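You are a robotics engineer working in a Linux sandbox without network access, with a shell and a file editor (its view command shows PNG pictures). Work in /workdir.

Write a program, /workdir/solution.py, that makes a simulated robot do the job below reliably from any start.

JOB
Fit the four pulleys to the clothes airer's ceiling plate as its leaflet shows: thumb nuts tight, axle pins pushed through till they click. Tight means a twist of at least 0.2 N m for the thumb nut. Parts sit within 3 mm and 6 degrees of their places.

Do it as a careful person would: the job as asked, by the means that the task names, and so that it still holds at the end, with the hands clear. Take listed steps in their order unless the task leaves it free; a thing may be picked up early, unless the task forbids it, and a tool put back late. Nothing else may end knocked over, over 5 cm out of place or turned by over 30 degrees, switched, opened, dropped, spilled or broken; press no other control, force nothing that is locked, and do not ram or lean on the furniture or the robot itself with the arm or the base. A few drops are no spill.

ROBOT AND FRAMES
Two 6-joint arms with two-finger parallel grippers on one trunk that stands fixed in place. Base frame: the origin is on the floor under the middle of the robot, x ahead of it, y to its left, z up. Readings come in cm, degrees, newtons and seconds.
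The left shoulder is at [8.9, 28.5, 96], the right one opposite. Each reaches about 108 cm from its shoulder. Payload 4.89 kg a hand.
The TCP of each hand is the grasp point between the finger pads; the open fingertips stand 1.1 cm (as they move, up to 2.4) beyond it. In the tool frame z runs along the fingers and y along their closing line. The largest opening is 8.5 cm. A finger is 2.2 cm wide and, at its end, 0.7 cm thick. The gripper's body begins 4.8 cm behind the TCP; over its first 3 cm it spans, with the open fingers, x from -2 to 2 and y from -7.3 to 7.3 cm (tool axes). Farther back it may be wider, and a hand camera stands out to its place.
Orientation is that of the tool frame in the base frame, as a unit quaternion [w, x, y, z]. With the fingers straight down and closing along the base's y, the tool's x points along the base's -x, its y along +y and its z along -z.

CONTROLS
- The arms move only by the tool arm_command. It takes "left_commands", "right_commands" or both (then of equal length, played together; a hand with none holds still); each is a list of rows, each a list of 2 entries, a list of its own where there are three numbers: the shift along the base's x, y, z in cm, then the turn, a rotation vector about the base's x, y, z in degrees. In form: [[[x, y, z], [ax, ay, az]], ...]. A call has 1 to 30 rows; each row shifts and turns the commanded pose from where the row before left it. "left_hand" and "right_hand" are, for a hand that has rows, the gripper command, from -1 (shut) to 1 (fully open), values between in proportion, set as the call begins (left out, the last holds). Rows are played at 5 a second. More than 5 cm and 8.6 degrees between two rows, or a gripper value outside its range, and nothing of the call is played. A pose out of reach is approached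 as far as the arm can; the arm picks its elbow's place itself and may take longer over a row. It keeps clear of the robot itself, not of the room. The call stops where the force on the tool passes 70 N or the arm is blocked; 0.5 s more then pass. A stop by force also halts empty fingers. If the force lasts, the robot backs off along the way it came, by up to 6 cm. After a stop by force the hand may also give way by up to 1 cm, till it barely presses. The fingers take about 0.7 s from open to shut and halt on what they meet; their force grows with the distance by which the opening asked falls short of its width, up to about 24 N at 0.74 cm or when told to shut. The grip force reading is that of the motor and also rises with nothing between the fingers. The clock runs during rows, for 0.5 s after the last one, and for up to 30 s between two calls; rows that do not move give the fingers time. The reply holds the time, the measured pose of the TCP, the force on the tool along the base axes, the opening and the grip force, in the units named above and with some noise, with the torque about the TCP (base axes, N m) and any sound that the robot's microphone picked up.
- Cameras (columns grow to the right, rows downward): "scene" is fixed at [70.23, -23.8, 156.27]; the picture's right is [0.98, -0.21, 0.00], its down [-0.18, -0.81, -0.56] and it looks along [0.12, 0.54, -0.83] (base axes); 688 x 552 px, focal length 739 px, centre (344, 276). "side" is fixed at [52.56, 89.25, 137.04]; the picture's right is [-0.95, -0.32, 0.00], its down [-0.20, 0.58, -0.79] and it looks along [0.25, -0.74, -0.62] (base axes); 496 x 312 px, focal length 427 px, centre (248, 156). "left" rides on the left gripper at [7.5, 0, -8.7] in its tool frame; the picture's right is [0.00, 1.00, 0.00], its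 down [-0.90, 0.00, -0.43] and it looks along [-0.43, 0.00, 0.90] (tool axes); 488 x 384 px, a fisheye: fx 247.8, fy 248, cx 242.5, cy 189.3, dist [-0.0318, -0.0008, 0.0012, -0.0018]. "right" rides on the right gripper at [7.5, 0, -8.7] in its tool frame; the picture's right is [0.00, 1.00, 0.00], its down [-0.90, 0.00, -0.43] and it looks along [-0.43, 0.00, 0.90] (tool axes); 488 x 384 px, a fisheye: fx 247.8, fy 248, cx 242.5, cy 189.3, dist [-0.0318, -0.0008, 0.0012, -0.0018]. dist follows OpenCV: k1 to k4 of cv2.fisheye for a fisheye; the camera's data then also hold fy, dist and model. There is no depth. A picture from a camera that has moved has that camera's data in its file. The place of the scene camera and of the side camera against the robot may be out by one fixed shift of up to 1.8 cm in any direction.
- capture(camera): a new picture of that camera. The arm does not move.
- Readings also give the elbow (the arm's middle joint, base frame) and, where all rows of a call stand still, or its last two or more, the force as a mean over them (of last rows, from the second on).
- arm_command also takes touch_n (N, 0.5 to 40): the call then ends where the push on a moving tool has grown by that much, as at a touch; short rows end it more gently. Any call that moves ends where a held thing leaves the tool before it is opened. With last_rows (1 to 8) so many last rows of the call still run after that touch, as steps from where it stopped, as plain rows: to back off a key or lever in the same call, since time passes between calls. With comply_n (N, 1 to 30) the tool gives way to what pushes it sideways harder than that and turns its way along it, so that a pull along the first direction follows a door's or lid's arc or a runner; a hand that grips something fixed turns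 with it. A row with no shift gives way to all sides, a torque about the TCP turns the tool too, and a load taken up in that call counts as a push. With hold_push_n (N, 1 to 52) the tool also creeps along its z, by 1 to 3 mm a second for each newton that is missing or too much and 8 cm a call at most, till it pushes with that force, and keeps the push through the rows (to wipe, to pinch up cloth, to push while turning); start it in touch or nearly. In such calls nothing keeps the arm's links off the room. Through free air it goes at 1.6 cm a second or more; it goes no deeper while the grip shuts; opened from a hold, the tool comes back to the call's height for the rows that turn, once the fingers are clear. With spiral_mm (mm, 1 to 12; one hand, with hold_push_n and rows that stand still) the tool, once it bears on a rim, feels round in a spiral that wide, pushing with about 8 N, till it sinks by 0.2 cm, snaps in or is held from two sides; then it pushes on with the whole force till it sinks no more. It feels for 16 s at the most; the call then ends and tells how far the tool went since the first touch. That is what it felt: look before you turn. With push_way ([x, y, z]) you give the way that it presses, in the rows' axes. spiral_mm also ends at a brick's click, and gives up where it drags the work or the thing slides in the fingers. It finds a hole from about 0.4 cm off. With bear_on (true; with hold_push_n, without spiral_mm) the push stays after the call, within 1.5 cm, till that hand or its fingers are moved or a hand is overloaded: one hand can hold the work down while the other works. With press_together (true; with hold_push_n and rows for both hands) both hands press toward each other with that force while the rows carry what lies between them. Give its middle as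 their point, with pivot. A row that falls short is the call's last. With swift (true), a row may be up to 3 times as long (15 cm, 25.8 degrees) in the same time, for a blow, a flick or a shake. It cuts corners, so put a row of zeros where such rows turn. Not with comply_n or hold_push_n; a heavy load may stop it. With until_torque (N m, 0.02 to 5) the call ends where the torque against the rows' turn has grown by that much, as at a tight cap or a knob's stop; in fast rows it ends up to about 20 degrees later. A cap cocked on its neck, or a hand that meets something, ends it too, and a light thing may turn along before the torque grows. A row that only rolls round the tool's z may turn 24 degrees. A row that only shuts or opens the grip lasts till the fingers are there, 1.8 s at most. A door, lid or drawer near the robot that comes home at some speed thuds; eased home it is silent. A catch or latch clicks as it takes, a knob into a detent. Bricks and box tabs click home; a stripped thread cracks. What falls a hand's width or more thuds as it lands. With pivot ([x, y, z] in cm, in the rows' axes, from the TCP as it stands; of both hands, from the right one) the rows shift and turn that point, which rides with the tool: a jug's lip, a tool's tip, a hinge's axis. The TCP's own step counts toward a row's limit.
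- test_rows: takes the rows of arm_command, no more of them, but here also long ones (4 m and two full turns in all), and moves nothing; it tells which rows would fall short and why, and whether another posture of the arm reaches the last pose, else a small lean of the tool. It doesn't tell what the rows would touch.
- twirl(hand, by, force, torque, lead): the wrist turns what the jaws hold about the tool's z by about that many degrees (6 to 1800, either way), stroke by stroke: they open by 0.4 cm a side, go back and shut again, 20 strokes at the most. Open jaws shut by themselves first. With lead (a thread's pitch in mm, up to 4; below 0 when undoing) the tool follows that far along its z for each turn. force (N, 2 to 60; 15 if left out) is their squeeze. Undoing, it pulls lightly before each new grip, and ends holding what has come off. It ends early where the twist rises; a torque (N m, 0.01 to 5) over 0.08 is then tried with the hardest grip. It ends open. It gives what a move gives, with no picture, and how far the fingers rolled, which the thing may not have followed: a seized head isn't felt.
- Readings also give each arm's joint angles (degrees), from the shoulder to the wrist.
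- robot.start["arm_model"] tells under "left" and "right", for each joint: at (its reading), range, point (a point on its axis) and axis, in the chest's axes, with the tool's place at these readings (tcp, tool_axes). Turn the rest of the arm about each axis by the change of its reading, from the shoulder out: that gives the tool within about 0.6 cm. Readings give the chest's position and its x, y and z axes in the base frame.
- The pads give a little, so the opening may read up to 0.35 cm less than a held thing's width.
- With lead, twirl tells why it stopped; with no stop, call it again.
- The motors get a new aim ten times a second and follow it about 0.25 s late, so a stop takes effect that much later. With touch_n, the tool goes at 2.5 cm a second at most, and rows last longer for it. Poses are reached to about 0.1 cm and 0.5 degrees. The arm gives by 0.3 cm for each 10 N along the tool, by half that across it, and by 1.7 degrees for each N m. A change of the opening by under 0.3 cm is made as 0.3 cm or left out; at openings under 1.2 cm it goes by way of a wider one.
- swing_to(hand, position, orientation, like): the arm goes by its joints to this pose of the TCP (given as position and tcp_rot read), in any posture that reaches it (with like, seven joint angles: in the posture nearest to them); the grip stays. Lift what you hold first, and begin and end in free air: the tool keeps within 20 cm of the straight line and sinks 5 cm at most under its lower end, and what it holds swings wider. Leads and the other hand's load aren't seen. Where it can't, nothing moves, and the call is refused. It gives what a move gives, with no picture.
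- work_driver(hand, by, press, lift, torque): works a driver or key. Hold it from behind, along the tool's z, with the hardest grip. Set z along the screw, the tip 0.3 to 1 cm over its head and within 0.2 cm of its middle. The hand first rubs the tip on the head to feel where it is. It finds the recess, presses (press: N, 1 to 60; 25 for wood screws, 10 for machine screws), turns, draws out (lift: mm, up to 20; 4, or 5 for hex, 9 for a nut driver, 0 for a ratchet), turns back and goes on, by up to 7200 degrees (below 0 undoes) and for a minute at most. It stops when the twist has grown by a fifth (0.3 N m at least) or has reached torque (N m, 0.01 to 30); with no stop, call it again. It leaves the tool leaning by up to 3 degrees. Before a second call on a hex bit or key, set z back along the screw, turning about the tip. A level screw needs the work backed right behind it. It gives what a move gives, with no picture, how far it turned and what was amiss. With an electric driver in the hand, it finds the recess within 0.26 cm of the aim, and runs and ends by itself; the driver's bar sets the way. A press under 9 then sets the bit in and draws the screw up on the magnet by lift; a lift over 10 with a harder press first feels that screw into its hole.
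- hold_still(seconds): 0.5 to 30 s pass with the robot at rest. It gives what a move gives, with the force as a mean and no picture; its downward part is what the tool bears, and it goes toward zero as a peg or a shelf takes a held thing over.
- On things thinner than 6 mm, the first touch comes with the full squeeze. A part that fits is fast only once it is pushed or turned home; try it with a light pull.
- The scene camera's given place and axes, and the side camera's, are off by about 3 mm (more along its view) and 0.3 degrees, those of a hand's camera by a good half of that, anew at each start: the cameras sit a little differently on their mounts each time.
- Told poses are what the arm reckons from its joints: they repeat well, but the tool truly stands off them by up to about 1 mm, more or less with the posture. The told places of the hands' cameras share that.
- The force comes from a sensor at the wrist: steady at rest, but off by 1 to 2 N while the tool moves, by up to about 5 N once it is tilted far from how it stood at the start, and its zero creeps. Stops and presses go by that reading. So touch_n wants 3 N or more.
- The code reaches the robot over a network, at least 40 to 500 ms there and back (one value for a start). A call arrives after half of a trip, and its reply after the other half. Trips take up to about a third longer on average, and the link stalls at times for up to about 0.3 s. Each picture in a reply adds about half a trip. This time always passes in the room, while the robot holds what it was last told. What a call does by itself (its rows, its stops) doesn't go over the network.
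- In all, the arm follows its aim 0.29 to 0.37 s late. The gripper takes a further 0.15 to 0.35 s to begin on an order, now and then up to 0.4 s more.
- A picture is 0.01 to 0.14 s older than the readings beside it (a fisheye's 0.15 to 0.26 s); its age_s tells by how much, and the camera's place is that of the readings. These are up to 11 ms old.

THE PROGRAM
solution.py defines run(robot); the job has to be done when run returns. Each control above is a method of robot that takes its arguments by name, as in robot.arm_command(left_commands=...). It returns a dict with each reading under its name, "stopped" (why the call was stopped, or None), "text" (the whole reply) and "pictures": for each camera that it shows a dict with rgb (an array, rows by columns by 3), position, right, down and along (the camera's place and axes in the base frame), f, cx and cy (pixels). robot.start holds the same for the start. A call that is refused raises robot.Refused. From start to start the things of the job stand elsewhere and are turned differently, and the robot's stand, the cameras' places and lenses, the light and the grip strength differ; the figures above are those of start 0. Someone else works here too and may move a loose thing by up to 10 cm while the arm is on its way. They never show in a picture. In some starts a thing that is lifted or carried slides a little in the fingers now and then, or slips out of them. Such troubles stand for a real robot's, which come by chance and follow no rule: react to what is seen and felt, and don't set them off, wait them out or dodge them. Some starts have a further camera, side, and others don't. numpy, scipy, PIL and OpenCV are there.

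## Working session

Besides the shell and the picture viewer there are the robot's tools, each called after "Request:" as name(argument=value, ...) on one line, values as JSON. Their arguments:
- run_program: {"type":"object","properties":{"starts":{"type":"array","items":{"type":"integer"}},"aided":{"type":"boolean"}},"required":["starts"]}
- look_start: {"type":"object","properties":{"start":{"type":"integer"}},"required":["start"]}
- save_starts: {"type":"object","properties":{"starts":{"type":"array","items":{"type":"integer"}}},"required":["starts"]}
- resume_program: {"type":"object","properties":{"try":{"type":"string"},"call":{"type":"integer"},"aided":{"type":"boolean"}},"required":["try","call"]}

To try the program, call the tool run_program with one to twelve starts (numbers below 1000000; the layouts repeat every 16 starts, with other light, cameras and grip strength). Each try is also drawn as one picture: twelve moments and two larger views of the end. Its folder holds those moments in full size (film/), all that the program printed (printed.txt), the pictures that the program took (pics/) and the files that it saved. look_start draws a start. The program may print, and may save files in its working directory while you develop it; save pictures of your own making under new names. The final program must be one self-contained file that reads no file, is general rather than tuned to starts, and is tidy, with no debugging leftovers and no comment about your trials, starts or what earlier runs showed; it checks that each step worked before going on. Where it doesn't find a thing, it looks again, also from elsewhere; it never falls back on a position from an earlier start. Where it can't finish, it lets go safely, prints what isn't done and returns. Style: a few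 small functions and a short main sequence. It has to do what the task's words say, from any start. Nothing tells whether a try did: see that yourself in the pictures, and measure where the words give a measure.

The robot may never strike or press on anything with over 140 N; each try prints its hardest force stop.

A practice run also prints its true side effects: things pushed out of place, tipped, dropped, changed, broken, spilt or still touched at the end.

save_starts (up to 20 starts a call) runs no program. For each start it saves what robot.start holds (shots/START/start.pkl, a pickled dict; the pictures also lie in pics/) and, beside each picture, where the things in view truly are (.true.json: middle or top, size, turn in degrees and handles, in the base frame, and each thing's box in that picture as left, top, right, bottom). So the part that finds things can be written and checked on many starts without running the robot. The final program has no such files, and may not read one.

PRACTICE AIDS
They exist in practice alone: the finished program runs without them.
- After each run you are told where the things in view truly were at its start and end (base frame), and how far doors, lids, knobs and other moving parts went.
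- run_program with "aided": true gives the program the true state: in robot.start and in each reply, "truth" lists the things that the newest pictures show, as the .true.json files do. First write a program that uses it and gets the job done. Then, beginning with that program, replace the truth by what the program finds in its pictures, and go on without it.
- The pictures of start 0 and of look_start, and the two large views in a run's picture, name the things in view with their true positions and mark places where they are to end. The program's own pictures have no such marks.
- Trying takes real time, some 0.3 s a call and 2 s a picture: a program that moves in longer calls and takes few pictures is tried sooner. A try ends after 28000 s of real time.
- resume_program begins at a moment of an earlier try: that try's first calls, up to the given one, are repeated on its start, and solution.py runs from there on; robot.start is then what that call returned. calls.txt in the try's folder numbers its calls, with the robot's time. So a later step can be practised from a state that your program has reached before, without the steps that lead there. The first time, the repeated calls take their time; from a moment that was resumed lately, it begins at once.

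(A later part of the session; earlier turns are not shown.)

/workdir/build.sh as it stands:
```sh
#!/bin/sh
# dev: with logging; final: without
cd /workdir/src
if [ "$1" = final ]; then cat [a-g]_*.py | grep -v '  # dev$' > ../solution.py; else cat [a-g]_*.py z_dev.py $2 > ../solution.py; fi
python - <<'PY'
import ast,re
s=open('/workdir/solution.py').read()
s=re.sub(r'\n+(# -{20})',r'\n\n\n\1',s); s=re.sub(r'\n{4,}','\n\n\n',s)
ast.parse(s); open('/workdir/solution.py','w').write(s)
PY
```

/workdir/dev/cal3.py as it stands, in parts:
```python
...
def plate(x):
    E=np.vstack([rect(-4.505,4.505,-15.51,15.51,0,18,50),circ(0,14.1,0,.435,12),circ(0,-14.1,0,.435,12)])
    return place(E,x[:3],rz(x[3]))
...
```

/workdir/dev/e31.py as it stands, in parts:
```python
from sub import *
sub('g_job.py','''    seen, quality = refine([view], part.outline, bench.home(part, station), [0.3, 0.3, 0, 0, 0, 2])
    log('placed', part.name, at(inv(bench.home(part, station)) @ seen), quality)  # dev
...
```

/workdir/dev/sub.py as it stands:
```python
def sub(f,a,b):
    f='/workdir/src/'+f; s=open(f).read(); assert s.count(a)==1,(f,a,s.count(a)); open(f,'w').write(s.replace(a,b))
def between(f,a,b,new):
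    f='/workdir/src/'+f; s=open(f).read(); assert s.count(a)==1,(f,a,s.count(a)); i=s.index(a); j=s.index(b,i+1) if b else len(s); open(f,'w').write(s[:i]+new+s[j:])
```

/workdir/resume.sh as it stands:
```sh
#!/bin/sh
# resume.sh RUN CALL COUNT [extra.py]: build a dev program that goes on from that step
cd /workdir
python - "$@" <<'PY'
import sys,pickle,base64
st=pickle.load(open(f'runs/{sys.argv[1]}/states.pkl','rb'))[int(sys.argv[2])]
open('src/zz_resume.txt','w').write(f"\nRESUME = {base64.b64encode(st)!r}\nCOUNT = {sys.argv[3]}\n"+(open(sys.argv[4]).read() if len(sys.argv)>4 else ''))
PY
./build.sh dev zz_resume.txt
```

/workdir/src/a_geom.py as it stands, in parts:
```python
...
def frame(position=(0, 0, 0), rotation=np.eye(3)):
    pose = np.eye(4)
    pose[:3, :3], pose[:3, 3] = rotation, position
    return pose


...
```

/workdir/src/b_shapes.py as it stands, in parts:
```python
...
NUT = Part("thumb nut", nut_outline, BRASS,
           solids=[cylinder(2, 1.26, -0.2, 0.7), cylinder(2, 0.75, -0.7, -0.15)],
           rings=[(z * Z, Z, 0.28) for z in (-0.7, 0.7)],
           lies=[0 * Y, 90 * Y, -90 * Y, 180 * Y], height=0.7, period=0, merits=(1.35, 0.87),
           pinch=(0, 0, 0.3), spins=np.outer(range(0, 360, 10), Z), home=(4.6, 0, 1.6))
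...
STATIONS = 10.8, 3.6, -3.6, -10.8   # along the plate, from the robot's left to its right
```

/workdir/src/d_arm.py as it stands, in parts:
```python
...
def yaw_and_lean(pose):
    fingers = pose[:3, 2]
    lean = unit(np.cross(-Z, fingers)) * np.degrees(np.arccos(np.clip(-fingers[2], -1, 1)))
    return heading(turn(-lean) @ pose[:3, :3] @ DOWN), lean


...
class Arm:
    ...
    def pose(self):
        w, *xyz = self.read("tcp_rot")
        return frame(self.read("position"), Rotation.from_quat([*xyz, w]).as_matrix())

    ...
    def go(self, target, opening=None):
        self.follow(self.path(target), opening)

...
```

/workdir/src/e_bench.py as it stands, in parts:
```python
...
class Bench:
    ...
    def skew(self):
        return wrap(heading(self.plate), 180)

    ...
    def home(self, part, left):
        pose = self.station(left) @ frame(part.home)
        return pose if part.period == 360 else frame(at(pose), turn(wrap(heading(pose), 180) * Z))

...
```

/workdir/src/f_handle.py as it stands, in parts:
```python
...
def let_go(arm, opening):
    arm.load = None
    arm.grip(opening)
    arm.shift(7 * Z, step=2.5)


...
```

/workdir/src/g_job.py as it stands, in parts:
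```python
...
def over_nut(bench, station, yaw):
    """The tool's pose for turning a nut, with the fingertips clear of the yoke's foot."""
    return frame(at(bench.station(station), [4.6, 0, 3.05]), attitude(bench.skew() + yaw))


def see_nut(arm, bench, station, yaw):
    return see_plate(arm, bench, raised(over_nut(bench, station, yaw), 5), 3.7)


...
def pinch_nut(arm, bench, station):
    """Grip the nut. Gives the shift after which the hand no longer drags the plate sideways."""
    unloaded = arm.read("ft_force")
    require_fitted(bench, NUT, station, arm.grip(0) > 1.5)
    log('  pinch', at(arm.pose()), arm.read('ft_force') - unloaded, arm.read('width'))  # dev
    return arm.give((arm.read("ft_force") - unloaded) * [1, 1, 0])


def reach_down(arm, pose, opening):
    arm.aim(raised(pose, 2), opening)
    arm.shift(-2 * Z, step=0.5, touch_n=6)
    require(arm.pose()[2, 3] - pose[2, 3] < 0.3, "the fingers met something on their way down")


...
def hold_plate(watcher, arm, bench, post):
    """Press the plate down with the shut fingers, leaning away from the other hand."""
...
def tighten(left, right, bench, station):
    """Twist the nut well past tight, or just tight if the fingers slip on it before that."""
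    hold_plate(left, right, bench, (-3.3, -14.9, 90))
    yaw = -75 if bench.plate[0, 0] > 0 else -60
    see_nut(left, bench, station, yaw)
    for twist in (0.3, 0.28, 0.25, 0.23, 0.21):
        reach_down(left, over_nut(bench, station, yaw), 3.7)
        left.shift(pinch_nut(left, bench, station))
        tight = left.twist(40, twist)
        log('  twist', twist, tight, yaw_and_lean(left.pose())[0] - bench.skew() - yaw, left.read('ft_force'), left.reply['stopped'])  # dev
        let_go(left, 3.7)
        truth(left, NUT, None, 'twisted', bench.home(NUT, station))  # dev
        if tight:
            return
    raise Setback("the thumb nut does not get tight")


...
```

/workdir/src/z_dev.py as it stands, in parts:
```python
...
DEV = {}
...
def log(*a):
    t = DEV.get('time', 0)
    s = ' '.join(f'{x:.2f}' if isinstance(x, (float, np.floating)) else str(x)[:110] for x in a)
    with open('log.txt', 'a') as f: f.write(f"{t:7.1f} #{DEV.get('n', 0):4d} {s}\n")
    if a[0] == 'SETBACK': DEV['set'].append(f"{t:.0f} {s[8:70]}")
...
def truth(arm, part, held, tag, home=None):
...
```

```bash
cd /workdir; for f in $(grep -l "TRUE twisted" runs/*/log.txt); do echo "== $f"; grep -E "TRUE run down|TRUE twisted|  twist" $f | sed -E 's/ +/ /g' | awk '/run down/{printf "RD %s | ", $(NF-4)} /twisted/{printf "y%s; ", $(NF-4)} / twist /{printf "%s%s ", $(NF>0?5:5), substr($6,1,1)}'; echo; done 2>/dev/null | cut -c1-900
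```

```text
== runs/017_start208/log.txt
RD -171.00 | RD 163.00 | RD -3.00 | RD -99.00 | -0.21s y176.00; -0.28s y173.00; -0.15s y165.00; -0.27s y163.00; -0.27s y162.00; -0.27s y162.00; -0.22s y162.00; -0.13s y162.00; -0.07s y162.00; -0.13s y161.00; -0.09s y161.00; -0.21s y161.00; -0.14s y161.00; -0.15s y161.00; -0.18s y161.00; -0.06s y161.00; -0.06s y161.00; -0.27s y160.00; -0.17s y160.00; -0.15s y160.00; -0.19s y160.00; -0.19s y160.00; -0.12s y160.00; -0.24s y160.00; -0.27s y160.00; -0.19s y160.00; -0.22s y160.00; -0.14s y160.00; -0.20s y159.00; -0.19s y160.00; -0.19s y159.00; -0.16s y159.00; -0.21s y159.00; -0.19s y159.00; -0.25s y159.00; -0.18s y159.00; -0.25s y159.00; -0.24s y159.00; -0.27s y159.00; -0.18s y159.00; -0.19s y159.00; -0.15s y159.00; -0.12s y159.00; -0.14s y159.00; 0.00s y159.00; -0.10s y159.00; -0.08s y159.00; -0.20s y159.00; -0.22s y159.00; -0.15s y159.00; -0.14s y159.00; -0.10s y159.00; -0.15s y159.00; -0.17
== runs/017_start210/log.txt
RD 1.00 | RD -109.00 | RD 61.00 | RD 40.00 | 0.03N y-59.00; 0.02N y-119.00; 0.04N y-179.00; 0.03N y121.00; 0.02N y61.00; 0.03N y2.00; 0.04N y-58.00; 0.03N y-118.00; 0.03N y-179.00; 0.03N y121.00; 0.02N y62.00; 0.00N y2.00; 0.03N y-58.00; 0.03N y-118.00; 0.04N y-178.00; 0.02N y122.00; 0.04N y63.00; 0.02N y3.00; 0.14N y-57.00; -0.26s y-67.00; -0.13s y-72.00; -0.47s y-77.00; -0.24s y-77.00; -0.32s y-77.00; -0.26s y-78.00; -0.29s y-78.00; -0.38s y-78.00; -0.26s y-79.00; -0.40s y-79.00; -0.23s y-79.00; -0.25s y-79.00; -0.27s y-79.00; -0.20s y-79.00; -0.33s y-79.00; -0.27s y-79.00; -0.24s y-79.00; -0.32s y-79.00; -0.29s y-78.00; -0.19s y-79.00; -0.20s y-79.00; -0.26s y-79.00; -0.25s y-79.00; -0.33s y-80.00; -0.33s y-80.00; -0.30s y-81.00; -0.17s y-81.00; -0.25s y-81.00; -0.30s y-81.00; -0.12s y-81.00; -0.21s y-81.00; -0.19s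 y-81.00; -0.22s y-81.00; -0.26s y-81.00; -0.41s y-81.00; -0.17s y-81.0
== runs/018_start210/log.txt
RD -55.00 | RD -112.00 | RD 32.00 | RD 15.00 | 0.24- 0.42- y-96.00; 0.35- y-146.00; 0.11- 0.36- y22.00; 
== runs/019_start225/log.txt
RD 137.00 | 0.17- 0.38- y124.00; 
== runs/019_start226/log.txt
RD -51.00 | 0.24- 0.12- 0.26- 0.31- y-66.00; 
== runs/019_start227/log.txt
RD -37.00 | 0.26- 0.38- y-47.00; 
== runs/019_start228/log.txt
RD -103.00 | 0.04- 0.22- 0.27- 0.16- 0.06- 0.27- 0.19- 0.02- 0.23- 0.22- 0.07- 0.30- 0.18- 0.06- 0.26- 0.16- 0.06- 0.32- y-117.00; 
== runs/019_start229/log.txt
RD -142.00 | 0.17- 0.30- 0.13- -0.06- 0.33- y-164.00; 
== runs/019_start231/log.txt
RD 12.00 | 0.19- 0.22- 0.10- 0.18- 0.20- 0.07- 0.08- 0.27- 0.13- 0.05- 0.32- y-9.00; 
== runs/019_start232/log.txt
RD 126.00 | 0.41- y114.00; 
== runs/019_start233/log.txt
RD -161.00 | 0.21- 0.06- 0.34- y-171.00; 
== runs/019_start234/log.txt
RD 26.00 | 0.25- 0.46- y8.00; 
== runs/020_start304/log.txt
RD 175.00 | RD 174.00 | RD -13.00 | RD -108.00 | 0.32F 0.30F 0.27T y173.00; 0.32F 0.30F 0.27T y153.00; 0.32F 0.30F 0.27F 0.25F 0.32F 0.30F 0.27F 0.25F 0.32F 0.30F 0.27F 0.25T y-25.00; 0.32F 0.30F 0.27F 0.25F 0.32F 0.30T y-114.00; 
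== runs/020_start305/log.txt
RD -36.00 | RD 136.00 | RD 7.00 | RD 143.00 | 0.32T y-43.00; 0.32T y117.00; 0.32F 0.30T y-14.00; 0.32T y121.00; 
== runs/020_start306/log.txt
RD -63.00 | RD -155.00 | RD 59.00 | RD 40.00 | 0.32T y-71.00; 0.32T y-166.00; 0.32T y36.00; 0.32F 0.30T y18.00; 
== runs/020_start307/log.txt
RD -44.00 | RD 111.00 | RD -119.00 | RD 25.00 | 0.32T y-64.00; 0.32T y96.00; 0.32T y-141.00; 0.32T y5.00; 
== runs/020_start309/log.txt
RD -142.00 | RD 9.00 | RD 154.00 | RD -43.00 | 0.32F 0.30F 0.27T y-158.00; 0.32F 0.30F 0.27F 0.25F 0.32F 0.30F 0.27T y3.00; 0.32F 0.30F 0.27T y152.00; 0.32F 0.30F 0.27T y-61.00; 
== runs/020_start310/log.txt
RD 65.00 | RD 51.00 | RD 45.00 | RD -55.00 | 0.32T y60.00; 0.32T y32.00; 0.32F 0.30T y20.00; 0.32F 0.30T y-78.00; 
== runs/020_start313/log.txt
RD 49.00 | RD -161.00 | RD -140.00 | RD 37.00 | 0.32T y37.00; 0.32T y-178.00; 0.32T y-165.00; 0.32T y14.00; 
== runs/020_start314/log.txt
RD 25.00 | RD -67.00 | RD -139.00 | RD 148.00 | 0.32T y13.00; 0.32T y-81.00; 0.32F 0.30T y-159.00; 0.32T y124.00; 
== runs/020_start315/log.txt
RD 30.00 | RD 134.00 | RD 102.00 | RD 6.00 | 0.32T y21.00; 0.32F 0.30T y118.00; 0.32F 0.30T y83.00; 0.32F 0.30T y-11.00; 
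== runs/020_start317/log.txt
RD -12.00 | RD 112.00 | RD -33.00 | RD 123.00 | 0.32T y-32.00; 0.32T y102.00; 0.32T y-50.00; 0.32T y100.00; 
== runs/020_start318/log.txt
RD 13.00 | RD 146.00 | RD -75.00 | RD -146.00 | 0.32F 0.30T y-6.00; 0.32T y133.00; 0.32F 0.30T y-98.00; 0.32T y-172.00; 
== runs/020_start319/log.txt
RD 157.00 | RD 12.00 | RD -179.00 | RD 52.00 | 0.32T y145.00; 0.32T y-2.00; 0.32T y157.00; 0.32T y31.00; 
== runs/021_start304/log.txt
RD 176.00 | y174.00; y173.00; y173.00; y173.00; 
== runs/021_start309/log.txt
RD -143.00 | y-157.00; y-158.00; y-158.00; y-158.00; 
== runs/021_start310/log.txt
RD 51.00 | y34.00; y34.00; y33.00; y33.00; 
== runs/021_start315/log.txt
RD 33.00 | y21.00; y20.00; y20.00; y20.00; 
== runs/021_start321/log.txt
RD 132.00 | y125.00; y119.00; y111.00; y111.00; 
== runs/021_start322/log.txt
RD -54.00 | y-72.00; y-76.00; y-77.00; y-77.00; 
== runs/021_start323/log.txt
RD -23.00 | y-37.00; y-39.00; y-39.00; y-40.00; 
== runs/021_start324/log.txt
RD -81.00 | y-86.00; y-87.00; y-87.00; y-87.00; 
== runs/021_start327/log.txt
RD 3.00 | y-4.00; y-5.00; y-5.00; y-5.00; 
== runs/021_start328/log.txt
RD 147.00 | y142.00; y141.00; y140.00; y140.00; 
== runs/021_start332/log.txt
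RD -175.00 | y-176.00; y-176.00; y-177.00; y-177.00; 
== runs/021_start336/log.txt
RD 176.00 | y172.00; y171.00; y170.00; y170.00; 
== runs/022_start304/log.txt
RD 157.00 | 0.30F y153.00; 0.28F y152.00; 0.25T y152.00; 
== runs/022_start309/log.txt
RD -78.00 | 0.30F y-92.00; 0.28F y-97.00; 0.25T y-97.00; 
== runs/022_start321/log.txt
RD 129.00 | 0.30T y119.00; 
== runs/022_start322/log.txt
RD -134.00 | 0.30T y-145.00; 
== runs/022_start323/log.txt
RD 145.00 | 0.30T y139.00; 
== runs/022_start332/log.txt
RD -179.00 | 0.30F y171.00; 0.28F y170.00; 0.25T y170.00; 
== runs/022_start336/log.txt
RD 6.00 | 0.30F y-7.00; 0.28F y-8.00; 0.25T y-8.00; 
== runs/029_start456/log.txt
RD 141.00 | RD -77.00 | RD -132.00 | RD -171.00 | y-176.00; y-179.00; y179.00; y-138.00; y-140.00; 
== runs/030_start456/log.txt
0.30F y136.00; 0.28F y136.00; 0.25F y135.00; 0.23T y135.00; 0.30F y-86.00; 0.28F y-86.00; 0.25F y-87.00; 0.23F y-87.00; 0.21F y-88.00; 0.30F y-88.00; 0.28F y-88.00; 0.25F y-89.00; 0.23T y-89.00; 0.30F y-136.00; 0.28F y-136.00; 0.25F y-137.00; 0.23F y-137.00; 0.21T y-138.00; 0.30F y-175.00; 0.28F y-175.00; 0.25F y-176.00; 0.23F y-176.00; 0.21T y-177.00; y134.00; y-90.00; y-138.00; y-178.00; 
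```

```bash
cd /workdir; grep -E "TRUE run down" runs/029_start456/log.txt; grep -h -E "stroke.*False" runs/029_start456/log.txt; for r in 021 020 019 018; do ls -d runs/${r}_*; done
```

```text
  238.1 # 135    TRUE run down thumb nut [-0.1  -0.01 -0.67] yaw 141.00 tilt 0 [72.7, 74.1]
  356.4 # 188    TRUE run down thumb nut [-0.13 -0.01 -0.67] yaw -77.00 tilt 0 [72.7, 74.1]
  474.9 # 244    TRUE run down thumb nut [-0.11  0.11 -0.67] yaw -132.00 tilt 0 [72.7, 74.1]
  591.5 # 298    TRUE run down thumb nut [-0.09  0.1  -0.67] yaw -171.00 tilt 0 [72.7, 74.1]
  229.0 # 129   stroke 2164.00 False [78.86 30.08 75.6 ] [-1.1  1.1 -0.5] [-0.21 -0.11 -0.12]
  235.3 # 132   stroke 2172.20 False [78.86 30.1  75.71] [-0.1  0.9  0.3] [-0.06 -0.11 -0.14]
  347.6 # 182   stroke 2174.40 False [78.94 22.88 75.59] [-0.8  0.5 -0.9] [-0.1  -0.07 -0.17]
  353.6 # 185   stroke 2175.40 False [78.95 22.88 75.68] [0.6 0.6 1.1] [-0.06  0.06 -0.08]
  465.9 # 238   stroke 2165.10 False [79.06 15.73 75.61] [-0.1  0.7 -0.7] [-0.05  0.08 -0.07]
  472.1 # 241   stroke 2169.80 False [79.02 15.74 75.67] [-0.5  0.5 -0.3] [-0.05 -0.11  0.04]
  582.5 # 292   stroke 2159.90 False [79.17  8.49 75.6 ] [-0.3  0.7  0.2] [-0.06 -0.03 -0.06]
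  588.7 # 295   stroke 2163.20 False [79.22  8.48 75.76] [ 1.   0.4 -0.9] [-0.02  0.06 -0.15]
runs/021_start304
runs/021_start309
runs/021_start310
runs/021_start315
runs/021_start321
runs/021_start322
runs/021_start323
runs/021_start324
runs/021_start327
runs/021_start328
runs/021_start332
runs/021_start336
runs/020_start304
runs/020_start305
runs/020_start306
runs/020_start307
runs/020_start309
runs/020_start310
runs/020_start313
runs/020_start314
runs/020_start315
runs/020_start317
runs/020_start318
runs/020_start319
runs/019_start224
runs/019_start225
runs/019_start226
runs/019_start227
runs/019_start228
runs/019_start229
runs/019_start230
runs/019_start231
runs/019_start232
runs/019_start233
runs/019_start234
runs/019_start235
runs/018_start208
runs/018_start210
runs/018_start211
runs/018_start213
```

```bash
cd /workdir; cat > dev/t_tw3.py <<'EOF'

_resume = dev_resume
def sweep(left, right, bench, station, trials):
    hold_plate(left, right, bench, (-3.3, -14.9, 90))
    see_nut(left, bench, station, -75)
    reach_down(left, over_nut(bench, station, -75), 3.7)
    shift = pinch_nut(left, bench, station)
    let_go(left, 3.7)
    for yaw, by, force, twist in trials:
        left.go(frame(shift) @ over_nut(bench, station, yaw), 3.7)
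        t = DEV['time']
        left.reply = left.robot.twirl(hand='left', by=by, torque=twist, force=force)
        text = left.reply['text']
        log('  SWEEP', station, 'yaw', yaw, 'by', by, 'force', force, 'torque', twist, 'rose to the torque asked' in text,
            yaw_and_lean(left.pose())[0] - bench.skew() - yaw, 'took', DEV['time'] - t, left.reply['stopped'])
        rest = ' | '.join(l for l in text.split('\n') if not l.startswith(('left_', 'right_', 'time', 'chest')))
        log('     ', rest[:110], rest[110:220], rest[220:330])
    truth(left, NUT, None, 'twisted', bench.home(NUT, station))
def dev_resume(steps, left, right, bench):
    _resume(steps, left, right, bench)
    return [("sweep", sweep, -10.8, [(-75, 40, f, 0.23) for f in (60, 24, 15, 8, 60, 24, 15, 8)] + [(-92, 30, f, 0.23) for f in (60, 24, 15, 8)]
             + [(-75, 40, 15, t) for t in (0.25, 0.27)] + [(-75, 50, 60, t) for t in (0.23, 0.25)])]
EOF
./resume.sh 029_start456 300 5 dev/t_tw3.py
```

```text
(no output)
```

Request:
resume_program(try="029_start456", call=300, aided=true)

```text
start 456: the program ran to its end; ended at 863 s after 55 calls; force stops 0; side effects: none; picture: runs/031_start456/film.png
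truly, at the start (base frame, cm): ceiling plate middle [76.5, 19.3, 72.9], turned -89.0 degrees; pulley yoke middle [87.2, 29.8, 73.7], turned -55.0 degrees; pulley wheel middle [68.8, 41.0, 74.4], turned -89.0 degrees; pulley yoke middle [87.0, 19.5, 73.7], turned -73.0 degrees; pulley wheel middle [73.8, 41.1, 74.4], turned -89.0 degrees; pulley yoke middle [89.2, 12.8, 73.7], turned -81.0 degrees; pulley wheel middle [78.8, 41.2, 74.4], turned -89.0 degrees; pulley yoke middle [86.3, 6.0, 73.7], turned -86.0 degrees; pulley wheel middle [83.8, 41.3, 74.4], turned -89.0 degrees; thumb nut middle [56.8, 23.9, 72.7], turned -86.0 degrees; axle pin middle [60.5, 18.1, 73.5], turned -89.0 degrees; thumb nut middle [68.4, -0.3, 72.7], turned 168.0 degrees; axle pin middle [60.6, 13.1, 73.5], turned -89.0 degrees; thumb nut middle [63.9, 23.9, 72.7], turned 136.0 degrees; axle pin middle [60.6, 8.1, 73.5], turned -89.0 degrees; thumb nut middle [74.8, -2.0, 72.7], turned -152.0 degrees
truly, at the end (base frame, cm): ceiling plate middle [76.7, 19.3, 72.9], turned -89.0 degrees; pulley yoke middle [76.8, 30.1, 74.1], turned -89.0 degrees; pulley wheel middle [68.8, 41.0, 74.4], turned -89.0 degrees; pulley yoke middle [76.8, 23.0, 74.1], turned -89.0 degrees; pulley wheel middle [73.8, 41.1, 74.4], turned -89.0 degrees; pulley yoke middle [76.9, 15.7, 74.1], turned -89.0 degrees; pulley wheel middle [78.8, 41.2, 74.4], turned -89.0 degrees; pulley yoke middle [77.0, 8.5, 74.1], turned -89.0 degrees; pulley wheel middle [83.8, 41.3, 74.4], turned -89.0 degrees; thumb nut middle [79.0, 23.0, 73.4], turned -77.0 degrees; axle pin middle [60.5, 18.1, 73.5], turned -89.0 degrees; thumb nut middle [79.1, 8.6, 73.4], turned 180.0 degrees; axle pin middle [60.6, 13.1, 73.5],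 turned -89.0 degrees; thumb nut middle [78.9, 30.2, 73.4], turned 141.0 degrees; axle pin middle [60.6, 8.1, 73.5], turned -89.0 degrees; thumb nut middle [79.0, 15.8, 73.4], turned -132.0 degrees
All four pulleys are fitted, the nuts tight and the pins home.
END 863.3
```

```bash
cd /workdir; grep -v -E "plate \[|STOPPED" runs/031_start456/log.txt | cut -c1-330
```

```text
    0.0 # 300 STEP sweep
  607.4 # 305 hold [ 0.01  0.04 -0.15] [0.7 0.3 0.7]
  612.2 # 309   hold [ 0.07  0.02 -0.18] [-3.2 -1.4 37.7]
  620.2 # 314   pinch [79.16  8.57 75.52] [-5.7 -1.2  0.6] 2.57
  641.1 # 318   SWEEP -10.80 yaw -75 by 40 force 60 torque 0.23 True -27.77 took 15.90 the twist at the wrist rose to the torque asked for
  641.1 # 318       fingers rolled: 20.0 | strokes: 2 | stopped: the twist at the wrist rose to the torque asked for  
  649.6 # 320   SWEEP -10.80 yaw -75 by 40 force 24 torque 0.23 False -39.83 took 6.70 None
  649.6 # 320       fingers rolled: 40.0 | strokes: 1  
  658.3 # 322   SWEEP -10.80 yaw -75 by 40 force 15 torque 0.23 False -39.93 took 6.80 None
  658.3 # 322       fingers rolled: 40.0 | strokes: 1  
  667.0 # 324   SWEEP -10.80 yaw -75 by 40 force 8 torque 0.23 False -40.24 took 6.80 None
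  667.0 # 324       fingers rolled: 40.0 | strokes: 1  
  675.7 # 326   SWEEP -10.80 yaw -75 by 40 force 60 torque 0.23 False -39.83 took 6.80 None
  675.7 # 326       fingers rolled: 40.0 | strokes: 1  
  692.3 # 328   SWEEP -10.80 yaw -75 by 40 force 24 torque 0.23 False -41.07 took 14.70 None
  692.3 # 328       fingers rolled: 40.0 | strokes: 2  
  708.9 # 330   SWEEP -10.80 yaw -75 by 40 force 15 torque 0.23 False -41.01 took 14.70 None
  708.9 # 330       fingers rolled: 40.0 | strokes: 2  
  723.2 # 332   SWEEP -10.80 yaw -75 by 40 force 8 torque 0.23 True -3.57 took 12.30 the twist at the wrist rose to the torque asked for
  723.2 # 332       fingers rolled: 0.0 | strokes: 2 | stopped: the twist at the wrist rose to the torque asked for  
  738.8 # 334   SWEEP -10.80 yaw -92 by 30 force 60 torque 0.23 True -15.10 took 14.30 the twist at the wrist rose to the torque asked for
  738.8 # 334       fingers rolled: 8.0 | strokes: 2 | stopped: the twist at the wrist rose to the torque asked for  
  754.1 # 336   SWEEP -10.80 yaw -92 by 30 force 24 torque 0.23 True -16.57 took 14.00 the twist at the wrist rose to the torque asked for
  754.1 # 336       fingers rolled: 8.0 | strokes: 2 | stopped: the twist at the wrist rose to the torque asked for  
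  768.3 # 338   SWEEP -10.80 yaw -92 by 30 force 15 torque 0.23 True -15.26 took 12.70 the twist at the wrist rose to the torque asked for
  768.3 # 338       fingers rolled: 8.0 | strokes: 2 | stopped: the twist at the wrist rose to the torque asked for  
  782.3 # 340   SWEEP -10.80 yaw -92 by 30 force 8 torque 0.23 True -14.69 took 12.70 the twist at the wrist rose to the torque asked for
  782.3 # 340       fingers rolled: 8.0 | strokes: 2 | stopped: the twist at the wrist rose to the torque asked for  
  798.4 # 342   SWEEP -10.80 yaw -75 by 40 force 15 torque 0.25 True -33.98 took 14.40 the twist at the wrist rose to the torque asked for
  798.4 # 342       fingers rolled: 26.0 | strokes: 2 | stopped: the twist at the wrist rose to the torque asked for  
  814.8 # 344   SWEEP -10.80 yaw -75 by 40 force 15 torque 0.27 False -42.50 took 14.50 None
  814.8 # 344       fingers rolled: 40.0 | strokes: 2  
  833.0 # 346   SWEEP -10.80 yaw -75 by 50 force 60 torque 0.23 True -35.38 took 16.00 the twist at the wrist rose to the torque asked for
  833.0 # 346       fingers rolled: 30.0 | strokes: 2 | stopped: the twist at the wrist rose to the torque asked for  
  849.1 # 348   SWEEP -10.80 yaw -75 by 50 force 60 torque 0.25 True -5.20 took 14.20 the twist at the wrist rose to the torque asked for
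  849.1 # 348       fingers rolled: 0.0 | strokes: 2 | stopped: the twist at the wrist rose to the torque asked for  
  849.1 # 349    TRUE twisted thumb nut [-0.19  0.01 -0.67] yaw 180.00 tilt 0 [72.7, 74.1]
```

```bash
cd /workdir/dev; python - <<'EOF'
from sub import *
f='g_job.py'
sub(f,"yaw = -75 if bench.plate[0, 0] > 0 else -60","yaw = -72 if bench.plate[0, 0] > 0 else -58")
sub(f,"left.twist(40, twist)","left.twist(50, twist)")
sub(f,'''    """Twist the nut well past tight, or just tight if the fingers slip on it before that."""''',
'''    """Twist the nut well past tight, or just tight if the fingers slip on it before that. Each
    stroke is long enough to meet one of its corners, and keeps clear of the right hand."""''')
EOF
cat > t_tw4.py <<'EOF'

_resume = dev_resume
def dev_resume(steps, left, right, bench):
    _resume(steps, left, right, bench)
    return [("tighten", tighten, s) for s in STATIONS]
EOF
cd ..; ./resume.sh 029_start456 300 5 dev/t_tw4.py
```

```text
(no output)
```

Request:
resume_program(try="029_start456", call=300)

```text
start 456: the program ran to its end; ended at 978 s after 152 calls; force stops 0; side effects: none; picture: runs/032_start456/film.png
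truly, at the start (base frame, cm): ceiling plate middle [76.5, 19.3, 72.9], turned -89.0 degrees; pulley yoke middle [87.2, 29.8, 73.7], turned -55.0 degrees; pulley wheel middle [68.8, 41.0, 74.4], turned -89.0 degrees; pulley yoke middle [87.0, 19.5, 73.7], turned -73.0 degrees; pulley wheel middle [73.8, 41.1, 74.4], turned -89.0 degrees; pulley yoke middle [89.2, 12.8, 73.7], turned -81.0 degrees; pulley wheel middle [78.8, 41.2, 74.4], turned -89.0 degrees; pulley yoke middle [86.3, 6.0, 73.7], turned -86.0 degrees; pulley wheel middle [83.8, 41.3, 74.4], turned -89.0 degrees; thumb nut middle [56.8, 23.9, 72.7], turned -86.0 degrees; axle pin middle [60.5, 18.1, 73.5], turned -89.0 degrees; thumb nut middle [68.4, -0.3, 72.7], turned 168.0 degrees; axle pin middle [60.6, 13.1, 73.5], turned -89.0 degrees; thumb nut middle [63.9, 23.9, 72.7], turned 136.0 degrees; axle pin middle [60.6, 8.1, 73.5], turned -89.0 degrees; thumb nut middle [74.8, -2.0, 72.7], turned -152.0 degrees
truly, at the end (base frame, cm): ceiling plate middle [76.7, 19.3, 72.9], turned -90.0 degrees; pulley yoke middle [76.8, 30.1, 74.1], turned -89.0 degrees; pulley wheel middle [68.8, 41.0, 74.4], turned -89.0 degrees; pulley yoke middle [76.8, 23.0, 74.1], turned -89.0 degrees; pulley wheel middle [73.8, 41.1, 74.4], turned -89.0 degrees; pulley yoke middle [76.9, 15.7, 74.1], turned -89.0 degrees; pulley wheel middle [78.8, 41.2, 74.4], turned -89.0 degrees; pulley yoke middle [77.0, 8.5, 74.1], turned -89.0 degrees; pulley wheel middle [83.8, 41.3, 74.4], turned -89.0 degrees; thumb nut middle [79.0, 23.0, 73.4], turned -87.0 degrees; axle pin middle [60.5, 18.1, 73.5], turned -89.0 degrees; thumb nut middle [79.1, 8.6, 73.4], turned -176.0 degrees; axle pin middle [60.6, 13.1, 73.5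], turned -89.0 degrees; thumb nut middle [78.9, 30.2, 73.4], turned 135.0 degrees; axle pin middle [60.6, 8.1, 73.5], turned -89.0 degrees; thumb nut middle [79.1, 15.8, 73.4], turned -137.0 degrees
All four pulleys are fitted, the nuts tight and the pins home.
END 977.9
```

```bash
cd /workdir; grep -E "STEP|  twist|SETBACK" runs/032_start456/log.txt | cut -c1-130; ./build.sh final; md5sum solution.py; diff solution.py dev/final_028.py
```

```text
    0.0 # 300 STEP tighten
  630.6 # 317   twist 0.30 False -50.31 [0.7 0.2 0.2] None
  646.7 # 324   twist 0.28 False -50.05 [0.1 0.1 0.8] None
  674.7 # 333   twist 0.25 False -51.08 [ 0.6  0.3 -1.1] None
  698.2 # 340   twist 0.23 True -22.19 [0.6 0.5 0.2] the twist at the wrist rose to the torque asked for
  701.5 # 342 STEP tighten
  718.8 # 351   twist 0.30 False -49.68 [ 0.  -0.2  0.5] None
  737.3 # 360   twist 0.28 False -50.19 [ 0.  -0.2 -0.7] None
  765.3 # 369   twist 0.25 False -51.53 [-0.5  0.  -0.3] None
  790.4 # 378   twist 0.23 True -4.22 [0.4 0.7 0.7] the twist at the wrist rose to the torque asked for
  792.8 # 380 STEP tighten
  806.5 # 387   twist 0.30 False -50.37 [0.6 0.4 0.6] None
  823.6 # 394   twist 0.28 False -49.54 [-0.2  0.7 -0.7] None
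  851.6 # 403   twist 0.25 False -53.34 [-0.2  0.7 -1. ] None
  876.7 # 411   twist 0.23 True -23.95 [0.4 0.4 0.3] the twist at the wrist rose to the torque asked for
  879.7 # 413 STEP tighten
  894.1 # 420   twist 0.30 False -50.05 [-0.3  0.1 -0.7] None
  912.4 # 429   twist 0.28 False -49.79 [-0.3  0.4 -0.4] None
  938.4 # 436   twist 0.25 False -52.41 [ 0.8 -0.3 -0.3] None
  961.8 # 444   twist 0.23 True -3.56 [ 0.9 -0.5 -0.1] the twist at the wrist rose to the torque asked for
84bdceb889e77e4daa0e50f577d65887  solution.py
1277,1278c1277
<     """Twist the nut well past tight, or just tight if the fingers slip on it before that. Each
<     stroke is long enough to meet one of its corners, and keeps clear of the right hand."""
---
>     """Twist the nut well past tight, or just tight if the fingers slip on it before that."""
1280,1281c1279
<     yaw = -72 if bench.plate[0, 0] > 0 else -58
<     see_nut(left, bench, station, yaw)
---
>     see_nut(left, bench, station, -75)
1283c1281
<         reach_down(left, over_nut(bench, station, yaw), 3.7)
---
>         reach_down(left, over_nut(bench, station, -75), 3.7)
1285c1283
<         tight = left.twist(50, twist)
---
>         tight = left.twist(30, twist)
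```

```bash
cd /workdir; cp solution.py dev/final_033.py; grep -c "dev" solution.py
```

```text
0
```

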